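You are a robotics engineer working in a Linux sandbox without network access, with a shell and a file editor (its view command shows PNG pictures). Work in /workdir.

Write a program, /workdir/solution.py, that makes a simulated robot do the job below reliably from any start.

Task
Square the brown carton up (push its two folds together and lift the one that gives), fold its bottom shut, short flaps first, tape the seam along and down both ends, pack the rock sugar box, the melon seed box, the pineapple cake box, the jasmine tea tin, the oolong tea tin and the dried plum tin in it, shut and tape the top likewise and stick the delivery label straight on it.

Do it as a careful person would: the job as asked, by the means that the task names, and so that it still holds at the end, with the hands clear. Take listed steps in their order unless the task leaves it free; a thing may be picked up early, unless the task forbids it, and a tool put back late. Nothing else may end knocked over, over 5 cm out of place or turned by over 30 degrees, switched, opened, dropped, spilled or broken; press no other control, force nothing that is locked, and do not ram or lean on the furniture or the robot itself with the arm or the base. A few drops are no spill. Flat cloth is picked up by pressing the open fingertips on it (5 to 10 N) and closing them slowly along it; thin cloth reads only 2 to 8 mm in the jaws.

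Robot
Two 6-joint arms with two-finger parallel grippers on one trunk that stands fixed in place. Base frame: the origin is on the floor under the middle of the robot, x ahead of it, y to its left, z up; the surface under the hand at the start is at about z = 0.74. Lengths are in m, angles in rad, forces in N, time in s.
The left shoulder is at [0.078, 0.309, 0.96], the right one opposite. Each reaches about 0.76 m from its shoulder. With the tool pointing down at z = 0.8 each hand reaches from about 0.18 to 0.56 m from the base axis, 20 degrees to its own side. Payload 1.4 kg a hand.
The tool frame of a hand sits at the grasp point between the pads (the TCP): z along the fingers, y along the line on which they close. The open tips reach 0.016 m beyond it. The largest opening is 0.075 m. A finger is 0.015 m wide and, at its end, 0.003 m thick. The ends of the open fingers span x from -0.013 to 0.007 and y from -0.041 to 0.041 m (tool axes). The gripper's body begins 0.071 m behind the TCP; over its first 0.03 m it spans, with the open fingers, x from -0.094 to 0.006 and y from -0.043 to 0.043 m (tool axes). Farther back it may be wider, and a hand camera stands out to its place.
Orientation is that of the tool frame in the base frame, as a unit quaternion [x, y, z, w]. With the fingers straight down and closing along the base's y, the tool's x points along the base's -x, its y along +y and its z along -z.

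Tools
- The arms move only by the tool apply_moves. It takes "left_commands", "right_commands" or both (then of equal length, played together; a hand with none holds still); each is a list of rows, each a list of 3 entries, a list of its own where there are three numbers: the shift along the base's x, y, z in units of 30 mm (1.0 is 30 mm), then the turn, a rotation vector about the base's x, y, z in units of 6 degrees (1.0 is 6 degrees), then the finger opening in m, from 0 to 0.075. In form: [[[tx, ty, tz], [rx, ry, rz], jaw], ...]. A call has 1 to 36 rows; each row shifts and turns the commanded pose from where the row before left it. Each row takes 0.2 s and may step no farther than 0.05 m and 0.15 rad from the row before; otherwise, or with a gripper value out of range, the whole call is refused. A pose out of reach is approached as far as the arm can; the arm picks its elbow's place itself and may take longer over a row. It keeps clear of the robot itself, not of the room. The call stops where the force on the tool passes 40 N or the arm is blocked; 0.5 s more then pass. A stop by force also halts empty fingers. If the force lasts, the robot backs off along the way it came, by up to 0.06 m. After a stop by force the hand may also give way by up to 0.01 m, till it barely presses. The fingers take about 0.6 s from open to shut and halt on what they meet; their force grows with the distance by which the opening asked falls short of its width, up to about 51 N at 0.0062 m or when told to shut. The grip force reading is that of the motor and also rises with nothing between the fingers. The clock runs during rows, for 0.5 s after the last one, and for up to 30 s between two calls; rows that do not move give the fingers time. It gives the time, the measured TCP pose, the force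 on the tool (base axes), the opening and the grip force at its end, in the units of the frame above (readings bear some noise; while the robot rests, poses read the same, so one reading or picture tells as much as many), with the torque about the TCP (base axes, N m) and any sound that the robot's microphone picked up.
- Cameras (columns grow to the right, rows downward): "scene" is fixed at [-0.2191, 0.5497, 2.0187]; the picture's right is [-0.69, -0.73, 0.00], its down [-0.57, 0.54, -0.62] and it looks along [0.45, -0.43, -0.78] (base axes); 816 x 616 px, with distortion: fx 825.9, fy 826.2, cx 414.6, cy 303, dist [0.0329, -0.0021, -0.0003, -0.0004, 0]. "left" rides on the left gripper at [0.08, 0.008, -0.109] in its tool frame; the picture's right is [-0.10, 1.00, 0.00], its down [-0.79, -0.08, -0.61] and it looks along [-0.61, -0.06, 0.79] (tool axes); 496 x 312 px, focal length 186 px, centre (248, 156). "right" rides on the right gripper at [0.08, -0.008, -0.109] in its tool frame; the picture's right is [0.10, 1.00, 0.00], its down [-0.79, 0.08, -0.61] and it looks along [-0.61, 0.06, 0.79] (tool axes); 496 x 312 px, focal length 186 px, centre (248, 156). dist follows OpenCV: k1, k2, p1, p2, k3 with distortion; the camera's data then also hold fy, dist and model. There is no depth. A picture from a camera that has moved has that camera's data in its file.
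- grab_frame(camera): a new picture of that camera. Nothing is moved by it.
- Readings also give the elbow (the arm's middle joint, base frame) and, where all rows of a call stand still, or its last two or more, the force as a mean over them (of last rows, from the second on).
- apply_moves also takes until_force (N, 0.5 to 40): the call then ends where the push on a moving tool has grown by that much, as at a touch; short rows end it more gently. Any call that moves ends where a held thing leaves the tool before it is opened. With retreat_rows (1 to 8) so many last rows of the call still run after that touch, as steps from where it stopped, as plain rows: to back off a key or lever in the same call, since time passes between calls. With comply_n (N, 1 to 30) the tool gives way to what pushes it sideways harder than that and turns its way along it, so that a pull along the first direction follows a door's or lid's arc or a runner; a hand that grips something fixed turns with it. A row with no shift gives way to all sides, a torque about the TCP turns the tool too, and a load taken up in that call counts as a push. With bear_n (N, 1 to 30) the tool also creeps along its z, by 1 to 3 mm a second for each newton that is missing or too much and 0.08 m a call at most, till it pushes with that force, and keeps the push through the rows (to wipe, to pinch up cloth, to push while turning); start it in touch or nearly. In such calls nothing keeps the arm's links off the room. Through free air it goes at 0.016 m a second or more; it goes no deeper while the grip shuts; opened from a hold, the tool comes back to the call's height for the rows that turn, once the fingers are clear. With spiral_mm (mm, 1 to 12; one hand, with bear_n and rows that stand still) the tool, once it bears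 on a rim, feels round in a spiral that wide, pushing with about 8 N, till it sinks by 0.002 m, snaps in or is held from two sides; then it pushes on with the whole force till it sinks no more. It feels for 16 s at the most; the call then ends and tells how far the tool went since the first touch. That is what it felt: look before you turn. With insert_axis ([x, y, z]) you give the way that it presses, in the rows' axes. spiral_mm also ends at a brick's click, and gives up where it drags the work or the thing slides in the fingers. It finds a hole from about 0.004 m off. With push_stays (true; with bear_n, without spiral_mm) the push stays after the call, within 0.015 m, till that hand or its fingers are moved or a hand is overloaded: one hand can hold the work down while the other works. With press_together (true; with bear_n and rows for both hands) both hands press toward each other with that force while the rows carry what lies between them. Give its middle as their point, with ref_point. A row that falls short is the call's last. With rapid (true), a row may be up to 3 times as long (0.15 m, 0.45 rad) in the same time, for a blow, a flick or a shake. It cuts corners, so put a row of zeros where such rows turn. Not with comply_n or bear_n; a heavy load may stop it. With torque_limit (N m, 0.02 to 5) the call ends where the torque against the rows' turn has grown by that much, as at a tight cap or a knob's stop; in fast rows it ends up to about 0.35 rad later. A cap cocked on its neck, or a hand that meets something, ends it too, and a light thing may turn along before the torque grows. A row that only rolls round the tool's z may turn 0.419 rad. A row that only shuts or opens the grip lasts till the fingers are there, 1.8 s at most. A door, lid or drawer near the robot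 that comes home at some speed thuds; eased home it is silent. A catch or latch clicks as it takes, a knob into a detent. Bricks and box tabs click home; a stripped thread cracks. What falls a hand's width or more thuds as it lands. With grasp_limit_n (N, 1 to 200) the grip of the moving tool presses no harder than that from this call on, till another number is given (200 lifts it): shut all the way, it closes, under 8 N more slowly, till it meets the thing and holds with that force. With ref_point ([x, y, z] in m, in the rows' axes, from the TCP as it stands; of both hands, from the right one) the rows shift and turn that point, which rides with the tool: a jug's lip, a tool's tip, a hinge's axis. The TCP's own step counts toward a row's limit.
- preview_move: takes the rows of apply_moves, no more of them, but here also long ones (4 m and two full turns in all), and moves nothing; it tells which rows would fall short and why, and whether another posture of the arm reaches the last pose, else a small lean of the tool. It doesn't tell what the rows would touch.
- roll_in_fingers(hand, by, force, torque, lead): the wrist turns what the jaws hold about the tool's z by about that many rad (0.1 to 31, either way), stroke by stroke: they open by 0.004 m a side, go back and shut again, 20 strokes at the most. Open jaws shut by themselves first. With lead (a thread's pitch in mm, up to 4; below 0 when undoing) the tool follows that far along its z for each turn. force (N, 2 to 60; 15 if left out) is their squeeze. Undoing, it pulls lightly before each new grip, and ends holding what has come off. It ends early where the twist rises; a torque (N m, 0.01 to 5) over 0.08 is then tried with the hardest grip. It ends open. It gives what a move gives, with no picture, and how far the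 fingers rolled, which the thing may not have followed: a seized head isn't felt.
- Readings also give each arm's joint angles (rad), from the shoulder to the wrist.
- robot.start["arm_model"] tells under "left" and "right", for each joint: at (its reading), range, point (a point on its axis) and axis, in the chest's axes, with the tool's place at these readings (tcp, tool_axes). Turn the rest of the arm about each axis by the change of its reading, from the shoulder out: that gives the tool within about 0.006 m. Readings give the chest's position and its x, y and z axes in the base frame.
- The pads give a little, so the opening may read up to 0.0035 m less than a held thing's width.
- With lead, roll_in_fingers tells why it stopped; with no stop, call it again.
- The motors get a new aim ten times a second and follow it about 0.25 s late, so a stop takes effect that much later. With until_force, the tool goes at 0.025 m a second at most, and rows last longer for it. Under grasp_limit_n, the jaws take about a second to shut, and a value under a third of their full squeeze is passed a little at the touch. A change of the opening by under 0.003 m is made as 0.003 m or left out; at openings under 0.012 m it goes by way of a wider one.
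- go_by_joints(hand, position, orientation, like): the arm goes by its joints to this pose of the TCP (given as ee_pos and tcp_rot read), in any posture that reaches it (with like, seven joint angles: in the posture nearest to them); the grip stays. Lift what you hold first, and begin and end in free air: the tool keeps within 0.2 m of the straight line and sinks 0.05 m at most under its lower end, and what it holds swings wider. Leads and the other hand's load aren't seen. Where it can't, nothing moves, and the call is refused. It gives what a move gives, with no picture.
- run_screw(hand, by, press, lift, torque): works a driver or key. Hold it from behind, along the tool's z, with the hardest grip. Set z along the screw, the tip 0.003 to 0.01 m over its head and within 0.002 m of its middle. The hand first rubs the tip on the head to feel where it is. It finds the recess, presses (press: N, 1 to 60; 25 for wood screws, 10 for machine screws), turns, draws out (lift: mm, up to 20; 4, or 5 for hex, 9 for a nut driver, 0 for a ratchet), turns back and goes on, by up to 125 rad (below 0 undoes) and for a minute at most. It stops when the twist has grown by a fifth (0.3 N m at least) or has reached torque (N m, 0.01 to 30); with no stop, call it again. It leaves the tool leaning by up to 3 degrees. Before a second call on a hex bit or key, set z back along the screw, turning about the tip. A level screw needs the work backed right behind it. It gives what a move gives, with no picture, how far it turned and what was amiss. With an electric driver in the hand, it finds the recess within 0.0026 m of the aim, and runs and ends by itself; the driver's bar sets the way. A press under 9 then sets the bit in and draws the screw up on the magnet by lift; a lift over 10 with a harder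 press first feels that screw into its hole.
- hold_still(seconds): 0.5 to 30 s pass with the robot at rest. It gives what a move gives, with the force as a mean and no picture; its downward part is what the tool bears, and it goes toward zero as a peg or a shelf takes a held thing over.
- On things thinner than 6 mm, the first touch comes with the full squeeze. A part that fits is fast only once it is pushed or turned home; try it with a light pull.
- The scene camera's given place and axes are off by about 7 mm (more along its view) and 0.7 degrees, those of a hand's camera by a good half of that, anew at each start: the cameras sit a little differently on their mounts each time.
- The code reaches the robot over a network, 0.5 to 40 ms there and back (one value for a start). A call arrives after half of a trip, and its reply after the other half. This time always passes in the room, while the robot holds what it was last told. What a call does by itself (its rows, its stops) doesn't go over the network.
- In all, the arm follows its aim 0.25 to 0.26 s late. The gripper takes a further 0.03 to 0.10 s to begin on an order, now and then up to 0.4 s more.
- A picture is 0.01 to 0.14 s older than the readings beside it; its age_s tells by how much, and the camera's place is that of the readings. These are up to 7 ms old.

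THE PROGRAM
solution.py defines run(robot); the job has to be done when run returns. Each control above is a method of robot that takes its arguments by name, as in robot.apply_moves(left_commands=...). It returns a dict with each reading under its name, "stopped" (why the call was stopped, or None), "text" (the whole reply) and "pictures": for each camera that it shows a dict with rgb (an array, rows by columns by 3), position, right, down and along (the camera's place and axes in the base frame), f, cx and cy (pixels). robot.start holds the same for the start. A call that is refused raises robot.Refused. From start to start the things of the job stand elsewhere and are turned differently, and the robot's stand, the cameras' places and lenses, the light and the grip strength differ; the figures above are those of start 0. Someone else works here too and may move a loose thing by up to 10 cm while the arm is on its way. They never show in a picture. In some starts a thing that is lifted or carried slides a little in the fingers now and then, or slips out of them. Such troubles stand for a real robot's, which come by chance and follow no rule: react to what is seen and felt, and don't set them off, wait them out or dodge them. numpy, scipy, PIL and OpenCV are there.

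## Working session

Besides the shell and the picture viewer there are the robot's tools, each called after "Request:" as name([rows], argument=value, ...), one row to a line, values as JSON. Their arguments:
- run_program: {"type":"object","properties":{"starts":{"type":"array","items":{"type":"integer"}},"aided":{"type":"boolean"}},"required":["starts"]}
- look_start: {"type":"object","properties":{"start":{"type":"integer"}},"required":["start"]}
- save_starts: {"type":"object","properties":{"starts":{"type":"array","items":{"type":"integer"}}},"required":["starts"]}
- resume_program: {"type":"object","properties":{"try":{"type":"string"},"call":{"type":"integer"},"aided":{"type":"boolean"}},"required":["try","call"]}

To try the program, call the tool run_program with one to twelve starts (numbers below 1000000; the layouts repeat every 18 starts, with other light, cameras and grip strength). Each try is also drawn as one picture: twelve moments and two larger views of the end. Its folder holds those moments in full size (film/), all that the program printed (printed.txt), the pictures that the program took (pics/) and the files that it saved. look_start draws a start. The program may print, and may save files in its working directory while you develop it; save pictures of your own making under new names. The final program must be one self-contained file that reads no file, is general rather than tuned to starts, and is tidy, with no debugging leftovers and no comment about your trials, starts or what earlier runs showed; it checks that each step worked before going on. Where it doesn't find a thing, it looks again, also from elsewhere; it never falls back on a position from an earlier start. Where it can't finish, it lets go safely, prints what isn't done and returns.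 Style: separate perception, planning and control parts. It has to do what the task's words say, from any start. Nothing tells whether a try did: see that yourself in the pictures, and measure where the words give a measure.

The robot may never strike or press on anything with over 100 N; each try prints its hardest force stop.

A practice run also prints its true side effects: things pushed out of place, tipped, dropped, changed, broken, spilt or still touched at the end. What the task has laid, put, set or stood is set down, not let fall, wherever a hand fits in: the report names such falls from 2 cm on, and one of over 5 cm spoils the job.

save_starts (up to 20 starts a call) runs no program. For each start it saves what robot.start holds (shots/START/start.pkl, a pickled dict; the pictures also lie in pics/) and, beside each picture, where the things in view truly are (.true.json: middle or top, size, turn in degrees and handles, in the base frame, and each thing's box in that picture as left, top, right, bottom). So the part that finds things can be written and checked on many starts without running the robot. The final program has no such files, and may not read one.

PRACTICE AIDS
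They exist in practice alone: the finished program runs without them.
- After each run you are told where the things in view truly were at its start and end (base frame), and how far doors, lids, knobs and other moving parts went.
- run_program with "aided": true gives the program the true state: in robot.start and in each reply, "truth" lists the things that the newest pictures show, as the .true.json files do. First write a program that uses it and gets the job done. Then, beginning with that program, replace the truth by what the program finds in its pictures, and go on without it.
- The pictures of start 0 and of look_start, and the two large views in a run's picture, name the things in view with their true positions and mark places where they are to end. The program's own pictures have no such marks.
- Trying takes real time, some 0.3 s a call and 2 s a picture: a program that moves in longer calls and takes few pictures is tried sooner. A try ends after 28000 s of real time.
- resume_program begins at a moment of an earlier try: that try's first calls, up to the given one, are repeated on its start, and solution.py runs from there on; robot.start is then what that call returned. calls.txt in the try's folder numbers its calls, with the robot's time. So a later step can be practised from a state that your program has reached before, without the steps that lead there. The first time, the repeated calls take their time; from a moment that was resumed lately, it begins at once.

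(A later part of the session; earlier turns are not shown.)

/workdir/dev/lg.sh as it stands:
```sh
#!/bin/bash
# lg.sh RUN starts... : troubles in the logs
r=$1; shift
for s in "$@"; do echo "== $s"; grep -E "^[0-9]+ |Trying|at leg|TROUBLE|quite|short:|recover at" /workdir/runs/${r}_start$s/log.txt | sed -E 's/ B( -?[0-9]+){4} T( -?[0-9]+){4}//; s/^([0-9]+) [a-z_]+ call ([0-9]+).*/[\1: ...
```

```bash
cd /workdir && ls dev src && wc -l src/*.py
```

```text
dev:
__pycache__
build.py
cal.py
cal2.py
cal3.py
cal4.py
cal5.py
cal6.py
cal7.py
cal8.py
calall.py
drv.py
dry.py
dryall.py
e1.py
ed.py
fing.pkl
fing.py
fing2.py
fing3.py
fing4.py
fing5.py
fing_fit.pkl
full.py
go.sh
gp.py
h.py
k0.py
k1.py
lay.py
layouts.py
lg.sh
lib.py
mont.py
o.sh
off.py
pic.py
sv.py
t1.py
t10.py
t11.py
t2.py
t20.py
t21.py
t22.py
t23.py
t24.py
t25.py
t26.py
t27.py
t28.py
t3.py
t4.py
t40.py
t41.py
t42.py
t5.py
t6.py
t7.py
t8.py
t9.py
tp.py
viz.py
x1.py
x66.py
xj.py
ze.py

src:
a_geometry.py
b_arm.py
c_things.py
d_vision.py
d_wfind.py
e_travel.py
f0_plan.py
f1_carton.py
f2_flaps.py
f3_tape.py
f5_goods.py
f6_label.py
g_control.py
h_work.py
h_work2.py
i_setup.py
j_pack.py
k_job.py
   125 src/a_geometry.py
   209 src/b_arm.py
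   288 src/c_things.py
   294 src/d_vision.py
   353 src/d_wfind.py
   231 src/e_travel.py
   160 src/f0_plan.py
   227 src/f1_carton.py
   104 src/f2_flaps.py
   194 src/f3_tape.py
   163 src/f5_goods.py
    68 src/f6_label.py
   231 src/g_control.py
   269 src/h_work.py
    91 src/h_work2.py
   160 src/i_setup.py
    35 src/j_pack.py
   101 src/k_job.py
  3303 total
```

```bash
cd /workdir && dev/lg.sh 127 97 100 85 99 98 2>&1 | cut -c1-220 | head -150
```

```text
== 97
[0:67] [1:145] [2:171] [3:212]  at leg 0 of 18 [ 358 -183 866] y-49 t90 sh90 [ 28. -123. -76.] 0.0 stopped in row 35 (right hand): the held thing left the tool. (rec 280) the gun is not to be seen. (rec 313) (rec 345) (r
== 100
[0:65] [1:106] [2:161] [3:207]  at leg 0 of 18 [ 367 -191 866] y-45 t90 sh90 [-200. -189. -220.] 0.0 stopped in row 5 (right hand): the held thing left the tool. (rec 278) the seam is not taped. (rec 362) (rec 431) (rec 
== 85
[0:67] [1:127] [2:155] [3:195] [4:319] [5:359]  at leg 0 of 5 [ 424 -120 792] y-12 t90 sh90 [-36. 421. 62.] 0.0218 stopped in row 7 (right hand): the held thing left the tool. (rec 409) the jasmine tea tin is not to be s
== 99
not to be seen: feeder. (rec 47) (rec 95) (rec 143) (rec 191) [0:259] [1:323] [2:338] [3:391] [4:521] [5:571] [6:804] [7:862] [8:987] [9:1005] [10:1074] [11:1079] 
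== 98
[0:67] the pineapple cake box is not between the fingers, which are 0.069 m apart. (rec 127) [1:203] [2:219]  at leg 8 of 13 [ 319 -130 866] y-98 t90 sh100 [ 5. -34. 32.] 0.0 the right hand is not where it should be. (re
```

```bash
cd /workdir && cat dev/lg.sh; for s in 97 100; do echo == $s; cut -c1-260 runs/127_start$s/log.txt | tail -40; done
```

```text
#!/bin/bash
# lg.sh RUN starts... : troubles in the logs
r=$1; shift
for s in "$@"; do echo "== $s"; grep -E "^[0-9]+ |Trying|at leg|TROUBLE|quite|short:|recover at" /workdir/runs/${r}_start$s/log.txt | sed -E 's/ B( -?[0-9]+){4} T( -?[0-9]+){4}//; s/^([0-9]+) [a-z_]+ call ([0-9]+).*/[\1:\2]/; s/Trying again: //; s/   recover at call ([0-9]+).*/(rec \1)/; s/  +/ /g' | cut -c1-230 | awk '!(/^\[/||/^\(/){ if(seen[substr($0,1,60)]++>0) next } {printf "%s ", $0} END{print ""}' | cut -c1-1500; done
== 97
   saw [ 309 -140  866] y-84 sh92 94 86 0 0 | true [ 311 -146  866] y-84 t90 sh91 B 95 87 -1 0 T 0 -0 -1 2
3 fold_short_flaps call 212 cpu 2 [ 311 -146  866] y-84 t90 sh91 B 95 87 -1 0 T 0 -0 -1 2
   5 [ 308 -144  866] y-84 t90 sh91 B 95 96 -1 -0 T 0 -0 -1 2 r e[-2 -2 -3] F[-1  0 -1]
   6 [ 307 -144  866] y-84 t90 sh91 B 95 96 -1 -0 T 0 -0 -1 2 l e[ 0  2 -2] F[ 0  0 -6]
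   7 [ 308 -144  866] y-84 t90 sh91 B 95 96 -1 9 T 0 -0 -1 2 l e[ 0  1 -2] F[ 1 -2 -6]
   8 [ 308 -144  866] y-84 t90 sh91 B 95 96 -1 19 T 0 -0 -1 2 l e[ 0  1 -1] F[ 1  0 -7]
   9 [ 308 -144  866] y-84 t90 sh91 B 95 96 -1 34 T 0 -0 -1 2 l e[ 0  2 -2] F[ 1  0 -6]
   10 [ 308 -144  866] y-84 t90 sh91 B 95 97 -1 49 T 0 -0 -1 2 l e[-1  0 -2] F[ 1  0 -7]
   11 [ 307 -144  867] y-84 t90 sh91 B 95 97 -1 64 T 0 -0 -1 2 l e[-1  1 -4] F[-1  1 -5]
   12 [ 307 -144  866] y-84 t90 sh91 B 95 97 -1 79 T 0 -0 -1 2 l e[-1  1 -4] F[-1  1 -5]
   13 [ 306 -144  866] y-84 t90 sh90 B 95 97 -1 51 T 0 -0 -1 2 l e[-2  0 -2] F[ 0 -1  0]
   15 [ 306 -144  866] y-84 t90 sh90 B 95 97 -1 46 T 0 -0 -1 2 l e[-2  0 -4] F[1 0 1]
   saw [ 306 -137  866] y-84 sh90 94 85 0 47 | true [ 306 -144  866] y-84 t90 sh90 B 95 87 -1 46 T 0 -0 0 2
   4 [ 306 -144  866] y-84 t90 sh90 B 95 87 0 46 T 0 -0 0 2 l e[ 0  2 -5] F[ 0  0 -5]
   5 [ 306 -144  866] y-83 t90 sh90 B 95 87 11 46 T 0 -0 0 2 l e[-1  2 -5] F[ 0 -2 -5]
   6 [ 307 -146  866] y-83 t90 sh90 B 95 87 20 46 T 0 -0 0 2 l e[ 1  2 -5] F[-1  0 -4]
   7 [ 307 -146  866] y-83 t90 sh90 B 95 87 35 46 T 0 -0 0 2 l e[ 0  1 -5] F[ 0  0 -3]
   8 [ 308 -146  866] y-83 t90 sh90 B 95 87 50 46 T 0 -0 0 2 l e[ 0  1 -5] F[-1  0 -5]
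   9 [ 308 -146  866] y-83 t90 sh90 B 95 88 65 46 T 0 -0 0 2 l e[ 1  1 -4] F[ 2 -2 -5]
   10 [ 308 -146  866] y-83 t90 sh90 B 95 89 80 46 T 0 -0 0 2 l e[ 1  0 -4] F[ 1  0 -5]
   11 [ 307 -145  867] y-84 t90 sh90 B 95 87 51 46 T 0 -0 0 2 l e[ 0  1 -4] F[0 0 1]
   13 [ 307 -145  866] y-84 t90 sh90 B 95 87 47 46 T 0 -0 0 2 l e[-1 -1 -6] F[0 1 1]
   saw [ 306 -138  866] y-84 sh90 94 89 45 46 | true [ 307 -145  866] y-84 t90 sh90 B 95 87 47 46 T 0 -0 1 2
   3 [ 370 -195  866] y-46 t90 sh90 B 95 87 47 46 T 0 -0 1 2 l e[ 5 -5  8] F[ 3 -4  0] r e[-2  0  1] F[-1  2  0]
   saw [ 368 -189  866] y-46 sh89 92 89 45 46 | true [ 370 -195  866] y-46 t90 sh90 B 95 87 47 46 T 0 -0 1 2
   3 [ 370 -195  866] y-46 t90 sh90 B 95 87 47 46 T 0 -0 1 2 r e[-1 -1 -1] F[0 0 0]
   at leg 0 of 18 [ 358 -183  866] y-49 t90 sh90 B 95 87 47 46 T 0 1 1 2 [  28. -123.  -76.] 0.0
Trying again: stopped in row 35 (right hand): the held thing left the tool.
   recover at call 280 [ 358 -183  866] y-49 t90 sh90 B 95 87 47 46 T 0 1 1 2
   saw [ 355 -176  866] y-50 sh90 90 89 46 45 | true [ 358 -183  866] y-49 t90 sh89 B 95 87 47 46 T 0 1 1 2
Trying again: the gun is not to be seen.
   recover at call 313 [ 358 -183  866] y-49 t90 sh89 B 95 87 47 46 T 0 1 1 2
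   saw [ 356 -175  866] y-50 sh89 86 89 45 46 | true [ 358 -183  866] y-49 t90 sh89 B 95 87 47 46 T 0 1 1 2
Trying again: the gun is not to be seen.
   recover at call 345 [ 358 -183  866] y-49 t90 sh89 B 95 87 47 46 T 0 1 1 2
   saw [ 356 -175  866] y-50 sh89 86 89 45 46 | true [ 358 -183  866] y-49 t90 sh89 B 95 87 47 46 T 0 1 1 2
Trying again: the gun is not to be seen.
   recover at call 377 [ 358 -183  866] y-49 t90 sh89 B 95 87 47 46 T 0 1 1 2
   saw [ 356 -175  866] y-50 sh89 86 89 45 46 | true [ 358 -183  866] y-49 t90 sh89 B 95 87 47 46 T 0 1 1 2
TROUBLE in 4 the gun is not to be seen | find:2793 < put_gun_home:3099 < tape:3155 call 409
== 100
   8 [ 297 -187  867] y-84 t90 sh90 B 94 87 50 45 T 0 -0 -0 0 l e[-1  0 -2] F[-1  0 -5]
   9 [ 298 -187  866] y-84 t90 sh90 B 94 88 64 45 T 0 -0 -0 0 l e[-1  0 -2] F[ 0  0 -4]
   10 [ 298 -187  866] y-84 t90 sh89 B 94 89 78 45 T 0 -0 -0 0 l e[-1 -1 -1] F[ 1 -1 -6]
   11 [ 299 -188  867] y-84 t90 sh90 B 94 87 50 45 T 0 -0 -0 0 l e[ 0 -2 -1] F[ 0  1 -1]
   13 [ 299 -189  866] y-85 t90 sh90 B 94 87 46 45 T 0 -0 -0 0 l e[-2 -1 -1] F[0 0 0]
   saw [ 298 -184  866] y-84 sh89 76 83 46 45 | true [ 299 -189  866] y-85 t90 sh90 B 94 87 46 45 T 0 -0 1 0
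   3 [ 369 -193  866] y-45 t90 sh90 B 94 87 46 45 T 0 -0 1 0 l e[ 3 -3  7] F[ 2 -1  0] r e[-2  2 -1] F[-3  4 -1]
   saw [ 366 -188  866] y-45 sh90 64 87 45 44 | true [ 367 -191  866] y-45 t90 sh90 B 94 87 46 45 T 0 -0 1 0
   3 [ 367 -191  866] y-45 t90 sh90 B 94 87 46 45 T 0 -0 1 0 r e[-1 -3  0] F[0 0 0]
   at leg 0 of 18 [ 367 -191  866] y-45 t90 sh90 B 94 87 46 45 T 0 -0 1 0 [-200. -189. -220.] 0.0
Trying again: stopped in row 5 (right hand): the held thing left the tool.
   recover at call 278 [ 367 -191  866] y-45 t90 sh90 B 94 87 46 45 T 0 -0 1 0
   saw [ 365 -188  866] y-45 sh90 63 87 45 45 | true [ 367 -191  866] y-45 t90 sh90 B 94 87 46 45 T 0 -0 1 0
   3 [ 367 -191  866] y-45 t90 sh90 B 94 87 46 45 T 0 -0 1 0 r e[ 1  1 -1] F[-1 -1  3]
   3 [ 367 -191  866] y-45 t90 sh90 B 94 87 46 45 T 0 -0 1 0 r e[-1 -2 -1] F[ 0  0 -2]
   4 [ 366 -191  866] y-45 t90 sh90 B 94 90 90 90 T 0 -0 1 0 l e[-4  4 -5] F[  0   1 -12]
   10 [ 366 -191  866] y-45 t90 sh90 B 94 90 90 90 T 0 -0 1 0 r e[ 0  0 -4] F[ 0  0 -6]
   saw [ 366 -190  866] y-45 sh91 90 90 90 90 | true [ 366 -191  866] y-45 t90 sh90 B 94 90 90 90 T 0 -0 1 0
Trying again: the seam is not taped.
   recover at call 362 [ 366 -191  866] y-45 t90 sh90 B 94 90 90 90 T 0 -0 1 0
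   saw [ 365 -190  866] y-45 sh90 90 90 90 90 | true [ 366 -191  866] y-45 t90 sh90 B 94 90 90 90 T 0 -0 1 0
   3 [ 366 -191  866] y-45 t90 sh90 B 94 90 90 90 T 0 -0 1 0 r e[ 0 -1  0] F[0 0 0]
   4 [ 366 -191  866] y-45 t90 sh90 B 94 90 90 90 T 0 -0 1 0 l e[-3  2 -5] F[ -1   1 -12]
   10 [ 366 -191  866] y-45 t90 sh90 B 94 90 90 90 T 0 -0 1 0 r e[-2  1 -6] F[ 0  1 -3]
   saw [ 366 -191  866] y-45 sh91 90 90 90 90 | true [ 366 -192  866] y-45 t90 sh90 B 94 90 90 90 T 0 -0 1 0
Trying again: the seam is not taped.
   recover at call 431 [ 366 -192  866] y-45 t90 sh90 B 94 90 90 90 T 0 -0 1 0
   saw [ 366 -190  866] y-45 sh91 90 90 90 90 | true [ 366 -192  866] y-45 t90 sh90 B 94 90 90 90 T 0 -0 1 0
   3 [ 366 -192  866] y-45 t90 sh90 B 94 90 90 90 T 0 -0 1 0 r e[-1  3  0] F[ 0 -1  0]
   4 [ 366 -192  866] y-45 t90 sh90 B 94 90 90 90 T 0 -0 1 0 l e[-4  3 -5] F[  1  -1 -12]
   10 [ 366 -192  866] y-45 t90 sh90 B 94 90 90 90 T 0 -0 1 0 r e[-1  1 -4] F[ 0  1 -4]
   saw [ 366 -191  866] y-45 sh91 90 90 90 90 | true [ 366 -192  866] y-45 t90 sh90 B 94 90 90 90 T 0 -0 1 0
Trying again: the seam is not taped.
   recover at call 504 [ 366 -192  866] y-45 t90 sh90 B 94 90 90 90 T 0 -0 1 0
   saw [ 367 -192  866] y-45 sh91 90 90 90 90 | true [ 366 -192  866] y-45 t90 sh90 B 94 90 90 90 T 0 -0 1 0
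   3 [ 366 -192  866] y-45 t90 sh90 B 94 90 90 90 T 0 -0 1 0 r e[0 0 0] F[0 1 1]
   4 [ 366 -192  866] y-45 t90 sh90 B 94 90 90 90 T 0 -0 1 0 l e[-4  1 -5] F[  2  -2 -13]
   10 [ 366 -192  866] y-45 t90 sh90 B 94 90 90 90 T 0 -0 1 0 r e[-2  3 -6] F[-1 -1 -4]
   saw [ 367 -192  866] y-44 sh91 90 90 90 90 | true [ 366 -192  866] y-45 t90 sh90 B 94 90 90 90 T 0 -0 1 0
TROUBLE in 4 the seam is not taped | tape:3164 call 581
```

```bash
cd /workdir && cat src/h_work.py src/h_work2.py
```

```text
# ======================================================================================
# The job: looking and getting about
# ======================================================================================

MIDDLE = vec(0.39, -0.14, TABLE)        # where both hands work well on the carton
NAMES = ['carton', 'gun', 'feeder'] + [good.name for good in GOODS]
BEFORE_LOOKING = [standing_block(vec(0.5, -0.1), (0.9, 1.6, 0.09)), standing_block(vec(0.9, -0.3), (0.5, 1.2, 0.33)),
                  standing_block(vec(0.6, -0.9), (0.9, 0.5, 0.17))]


class Workplace:
    """The robot with what it knows of the things around it."""

    def __init__(self, robot):
        self.arms = Arms(robot)
        self.eyes = Eyes(self.arms)
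        self.things, self.packed = {}, []
        self.shapes = []        # those that the carton has gone through since it was last seen
        self.table, self.fixtures, self.gun_home = None, BEFORE_LOOKING, None
        scene = View.of(robot.start['pictures'][SCENE])
        self.scene_camera = scene.position
        self.parked = {hand: parking_posture(self.arms.arm[hand], scene, self.fixtures) for hand in SIDE}

    @property
    def carton(self):
        return self.things['carton']

    def others(self, *names):
        return [thing for name, thing in self.things.items() if name not in names]

    def space(self, hand, *without, extra=(), alone=False):
        """What a hand has to keep clear of, leaving out the named things."""
        return Space(self.arms.arm[hand], blocks_of([*self.others(*without), *extra]) + self.fixtures,
                     None if alone else self.arms.balls(OTHER[hand]), self.arms.load[hand])

    def travel_to(self, hand, q, jaw, *without):
        """Go to a posture by a free way; a heavy load is carried low and slowly."""
        def go(speed):
            task = (self.space(hand, *without), self.arms.joints(hand), q, jaw)
            self.arms.by_joints(hand, heavy and low_way(*task) or plan_travel(*task), jaw, speed)

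        heavy = self.arms.load[hand] and self.arms.load[hand].weight > 2
        try:
            go(0.12 if heavy else 0.22)
        except FellShort:
            go(0.1)

    def travel(self, hand, waypoint, *without):
        self.travel_to(hand, self.arms.arm[hand].joints(waypoint.p, waypoint.R)[0], waypoint.jaw, *without)

    def park(self, *hands):
        for hand in hands or SIDE:
            if norm(self.arms.joints(hand) - self.parked[hand]) > 0.15:
                self.travel_to(hand, self.parked[hand], self.arms.command[hand][2])

    def planner(self, name='carton', *without):
        """A planner for work on the named thing that begins with the arms parked."""
        return Planner(self.arms.arm, self.parked, self.arms.load,
                       blocks_of(self.others(name, *without)) + self.fixtures, self.table)

    def perform(self, legs, name='carton'):
        """Go through the legs of a manoeuvre, checking after each that the hands did as planned."""
        arms, felt = self.arms, dict.fromkeys(SIDE, 0.0)
        for leg in legs:
            if leg.after and name == 'carton':
                self.shapes += [self.carton, *passing(self.carton, leg.after)]
            chains = {hand: [w.shifted(felt[hand] * Z) for w in chain] for hand, chain in leg.chains.items()}
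            ends = {hand: chain[-1] for hand, chain in chains.items()}
            try:
                if leg.speed:
                    arms.follow(leg.speed, leg.rows, **chains)
            except (FellShort, Blocked) as trouble:
                if isinstance(trouble, Blocked) and any(norm(arms.pose(hand)[0] - w.p) > 0.012 for hand, w in ends.items()):
                    raise
                arms.follow(leg.speed, 4, **{hand: [replace(w, force=0.8 * w.force)] for hand, w in ends.items()})
            if leg.exact or leg.level:
                arms.settle(ends, leg.level)
            for hand, waypoint in ends.items():
                if not leg.speed:
                    self.travel(hand, waypoint)
                if norm(arms.pose(hand)[0] - waypoint.p) > leg.slack:
                    raise Trouble(f'the {hand} hand is not where it should be')
                if leg.width and not leg.width[0] < arms.width(hand) < leg.width[1]:
                    raise Slipped(f'the {hand} hand does not hold what it should')
                if leg.feels:
                    p, R = arms.pose(hand)
                    felt[hand] += (p + R @ waypoint.R.T @ (waypoint.point - waypoint.p) - waypoint.point)[2]
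            if leg.sound and not arms.heard(leg.sound):
                raise Trouble('the tape does not come off the roll')
            if leg.opens and self.lies_flat():
                raise Trouble('the carton has not given')
            if leg.hold:
                arms.wait(leg.hold)
            if leg.after:
                self.things[name] = leg.after

    def manoeuvre(self, options, what, name='carton', floor=0.0):
        legs, _ = self.planner(name).choose(options, self.things[name], floor)
        if legs is None:
            raise NoRoom(f'no way to {what}')
        self.perform(legs, name)

    def inspect(self, *guesses, looks=1):
        """See how the carton stands: as believed or as one of the guesses. Both hands must be free."""
        carton, others, views = self.things['carton'], self.others('carton'), []
        target = carton.hull().middle
        for hand in (RIGHT, LEFT):
            self.park(OTHER[hand])
            q = watching(self.space(hand), target, self.scene_camera, self.arms.joints(hand))
            self.travel_to(hand, self.parked[hand] if q is None else q, OPEN)
            views += [self.eyes.look(hand), self.eyes.look(SCENE)]
            found = find_carton([carton, *guesses], views, others) if len(views) >= 2 * looks else None
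            if found is not None:
                self.things['carton'], self.shapes = found, []
                self.park(hand)
                return found
        raise Trouble('the carton is not to be seen as it should be')

    def lies_flat(self):
        """Whether the carton is seen to lie flat, from where the cameras are."""
        views = [self.eyes.look(SCENE), self.eyes.look(RIGHT)]
        return isinstance(find_carton([self.carton, self.carton.flattened()], views, self.others('carton')), FlatCarton)

    def shoot_from(self, hand, q):
        self.travel_to(hand, q, OPEN)
        return self.eyes.shoot(hand)

    def find(self, name, hand, from_here=False):
        """Find a thing anew with a free hand's camera and the scene camera, and failing that from elsewhere."""
        thing, others, views = self.things[name], self.others(name), []
        target = thing.place + 0.03 * Z
        first = None if from_here else watching(self.space(hand), target, self.scene_camera, self.arms.joints(hand))
        for turn_of_looking in range(4):
            if turn_of_looking:
                self.park(hand)
                hand = OTHER[hand] if self.arms.load[OTHER[hand]] is None else hand
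                views.append(self.eyes.look(SCENE))
                first = next(reversed(varied_viewpoints(self.space(hand), [target] * turn_of_looking)), None)
            if first is not None:
                self.travel_to(hand, first, OPEN)
            views += [self.eyes.look(hand)] + [self.eyes.look(SCENE) for _ in range(not turn_of_looking)]
            found = find_again(thing, views, others) or turn_of_looking and find_fallen(thing, views, others)
            if found:
                self.things[name] = found
                return found
        raise Trouble(f'the {name} is not to be seen')

    def views_of(self, spots, facing=Z):
        """Views of spots on a face, one after the other: the scene camera's, then those of the free hands."""
        self.park()
        yield self.eyes.look(SCENE)
        options = facing_viewpoints({hand: self.space(hand) for hand in SIDE}, spots, facing, self.others())
        for hand, q in options[:1] + options[len(options) // 3:][:1]:
            self.travel_to(hand, q, OPEN)
            view = self.eyes.look(hand)
            self.park(hand)
            yield view

    def is_there(self, good):
        """Whether the top of a good, or the label, shows its colour where it is believed to be."""
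        spots = good.top_spots()
        shares = (colour_share(view, spots, good.colour, self.others()) for view in self.views_of(spots))
        return any(share is not None and share > 0.25 for share in shares)

    def refresh(self):
        """Notice, in a picture of the whole table, which things have been moved."""
        view = self.eyes.look(SCENE)
        for name, thing in list(self.things.items()):
            outline = Outline(view, thing.solids() + hiding(self.others(name)), 3)
            if name != 'carton' and len(outline.pixels) > 10 and outline.share() < SURE:
                self.things[name] = find_again(thing, [view], self.others(name)) or thing
                if self.things[name] is thing:
                    with contextlib.suppress(Trouble):
                        self.find(name, LEFT if thing.place[1] > 0 else RIGHT)
                    self.park()

    def draw_back(self, hand):
        """Stop pushing, and draw the hand with what it holds back from whatever it is at."""
        arms = self.arms
        arms.relax(hand)
        for _ in range(2):
            space, here = self.space(hand), arms.here(hand)
            if space.clearance(arms.joints(hand), arms.width(hand)) < 0.02:
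                ways = [[here.shifted(t * way) for t in (0.3, 0.6, 1)] for up in (0.07, 0.12, 0.2, 0.03)
                        for way in (up * Z, up * Z - 0.04 * here.R[:, 2], -up * here.R[:, 2])]
                with contextlib.suppress(Trouble):
                    return arms.go(hand, *max(ways, key=lambda way: sum(min(0.3, merit(space, [w], True)) for w in way)),
                                   speed=0.06)

    def back_off(self, hand):
        """Let go, and draw the hand back."""
        arms = self.arms
        arms.load[hand] = None
        if arms.command[hand][2] == 0 and arms.width(hand) > 0.001:
            arms.go(hand, arms.here(hand, jaw=min(OPEN, arms.width(hand) + 0.02)), speed=0.03, rows=6)
        self.draw_back(hand)
        arms.limit_grip(hand)

    def attempt(self, step, *arguments, tries=5):
        """Do a step; after trouble, draw back, look again and go on from what is seen."""
        for left in reversed(range(tries)):
            try:
                if left < tries - 1:
                    self.recover()
                return step(*arguments)
            except (Trouble, ValueError) as trouble:        # the latter from a fit that has nothing to go on
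                if not left:
                    raise
                print(f'Trying again: {trouble}.')

    def free_hands(self):
        for hand in SIDE:
            self.back_off(hand)

    def recover(self):
        self.arms.relax(*SIDE)
        self.free_hands()
        self.park()
        if self.things:
            self.refresh()
            self.inspect(*self.shapes, looks=2 if self.shapes else 1)

    def survey(self):
        """Find all the things, and learn how the arms and cameras truly stand."""
        self.park()
        shots = [self.eyes.shoot(SCENE)]
        views = [shots[0].view]
        known = find_on_table(views, {})
        if 'carton' not in known:
            raise Trouble('the carton is not to be seen')
        carton = known['carton'].place
        goods = np.mean([known[g.name].place for g in GOODS if g.name in known] + [carton + vec(0.05, 0.33, 0)], axis=0)
        gun = known['gun'].place if 'gun' in known else carton + vec(0.04, -0.33, 0)
        feeder = known['feeder'].place if 'feeder' in known else carton + vec(0.22, 0.1, 0)
        between = (goods + carton) / 2
        targets = {LEFT: [goods, between, goods - 0.1 * X, (goods + feeder) / 2, between, goods + 0.1 * X, between, carton] + [goods] * 2,
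                   RIGHT: [gun, (gun + carton) / 2, gun, (feeder + carton) / 2, carton] + [between, goods, between] * 2}
        for hand in SIDE:
            shots += [self.shoot_from(hand, q) for q in varied_viewpoints(self.space(hand), targets[hand])]
            self.park(hand)
        for _ in range(2):
            calibration, known, agreed = calibrate(shots, known, views[0])
            views = [calibration.view(shot) for shot in shots]
            known = find_on_table(views, confirmed(known, views))
        if min(agreed[hand] for hand in SIDE) < 4 or not agreed[SCENE]:
            raise Trouble('the cameras do not agree with each other')
        missing = [name for name in NAMES if name not in known]
        if missing:
            raise Trouble('not to be seen: ' + ', '.join(missing))
        self.eyes.adopt(calibration)
        self.things, self.table = known, TableMap(views, known.values())
        self.fixtures = self.table.blocks()
        touches = [*self.touch_table(LEFT, goods, MIDDLE, between), *self.touch_table(RIGHT, between, MIDDLE, gun)]
        calibration, self.things, _ = calibrate(shots, known, views[0], touches)
        self.eyes.adopt(calibration)
        self.gun_home = self.things['gun']

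    def touch_table(self, hand, *targets):
        """Bear on the table near each target; yields the hand with its joint readings there."""
        for touch in table_touches(self.space(hand), self.table, targets):
            above = touch.shifted(0.05 * Z, force=NONE)
            self.travel(hand, above)
            with contextlib.suppress(Trouble):
                self.perform([move(hand, above.shifted(-0.04 * Z), touch.shifted(-0.004 * Z), rows=4)])
                yield hand, self.arms.joints(hand)
            self.arms.go(hand, above.shifted(-0.045 * Z), above, rows=2)
        self.park(hand)


# ======================================================================================
# The job: carrying goods
# ======================================================================================

GOOD_GRIP = 12      # newtons


class Carrying(Workplace):
    def loose_goods(self):
        return [self.things[good.name] for good in GOODS if good.name in self.things]

    def free_spots(self, good, near, gap):
        spots = np.array([[x, y, TABLE] for x in np.arange(0.26, 0.65, 0.015) for y in np.arange(-0.15, 0.3, 0.015)])
        room = np.min([block.distance(spots + 0.02 * Z) for block in blocks_of(self.others(good.name)) + self.fixtures], axis=0)
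        return sorted(spots[(room > gap) & (self.table.room_at(spots) > 0.038)], key=lambda spot: norm(spot - near))

    def take(self, carry):
        arms, hand, good = self.arms, carry.hand, carry.good
        above, grasp = carry.taking
        width = (width_across(good, grasp) - 0.006, width_across(good, grasp) + 0.004)
        self.perform([move(hand, grasp.shifted(0.02 * Z), exact=True), move(hand, grasp, speed=0.05, exact=True, slack=0.008)])
        arms.limit_grip(hand, GOOD_GRIP)
        if not width[0] < arms.grip(hand, 0) < width[1]:
            raise Trouble(f'the {good.name} is not between the fingers, which are {arms.width(hand):.3f} m apart')
        arms.load[hand] = held(good, grasp)
        self.perform([move(hand, replace(grasp, jaw=0).shifted(0.012 * Z), replace(above, jaw=0), rows=3, width=width)])
        return width

    def carry(self, carry):
        """Take a good and set it down; if its way is blocked, put it back."""
        arms, hand, name = self.arms, carry.hand, carry.good.name
        width = self.take(carry)
        del self.things[name]
        try:
            self.perform([reach(hand, carry.setting[0]),
                          *(move(hand, w, exact=True, width=width, slack=0.012) for w in carry.setting[:-1]),
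                          move(hand, carry.setting[-1], speed=0.04, width=width, slack=0.018)])
        except Trouble:
            self.things[name] = carry.good
            if width[0] < arms.width(hand) < width[1]:
                self.draw_back(hand)
                self.travel(hand, replace(carry.taking[0], jaw=0), name)
                arms.go(hand, *(replace(w, jaw=0) for w in carry.taking), speed=0.05)
            raise
        arms.load[hand] = None
        if carry.packs:
            self.packed.append(carry.result)
        else:
            self.things[name] = carry.result
        arms.grip(hand, carry.leaving[0].jaw)
        arms.go(hand, *carry.leaving[1:], speed=0.06)
        arms.limit_grip(hand)
        if carry.packs and not self.is_there(carry.result):
            self.things[name] = self.packed.pop()
            raise Trouble(f'the {name} is not to be seen in the carton')

    def make_carry(self, plan):
        """Make the carry that plan() gives, if any. A good that is not where it was planned for is planned for anew."""
        for _ in range(4):
            self.park()
            self.refresh()
            carry = plan()
            if carry is None:
                return False
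            self.travel(carry.hand, carry.taking[0])
            seen = self.find(carry.good.name, carry.hand, from_here=True)
            seen = replace(seen, yaw=carry.good.yaw + (0 if seen.is_round else wrap(seen.yaw - carry.good.yaw, 180)))
            if norm(seen.place - carry.good.place) < 0.012 and abs(seen.yaw - carry.good.yaw) < 12:
                if norm(self.arms.pose(carry.hand)[0] - carry.taking[0].p) > 0.03:
                    self.park(OTHER[carry.hand])
                    self.travel(carry.hand, carry.taking[0])
                self.carry(replace(carry, good=seen, taking=[riding(w, carry.good, seen) for w in carry.taking]))
                return True
        raise Trouble('the goods do not stay where they are seen')

    def next_clearing(self):
        for good in sorted(self.loose_goods(), key=lambda good: off_the_work(good.place)):
            if off_the_work(good.place) < 0:
                spaces = {hand: self.space(hand, good.name) for hand in SIDE}
                carry = clearing(spaces, good, self.free_spots(good, vec(0.4, 0.2, TABLE), 0.043))
                if carry:
                    return carry
        return None

    def clear_space(self):
        """Set the goods aside that stand where the carton is to be worked on."""
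        for _ in range(2 * len(self.loose_goods())):
            if not self.attempt(self.make_carry, self.next_clearing):
                return
```

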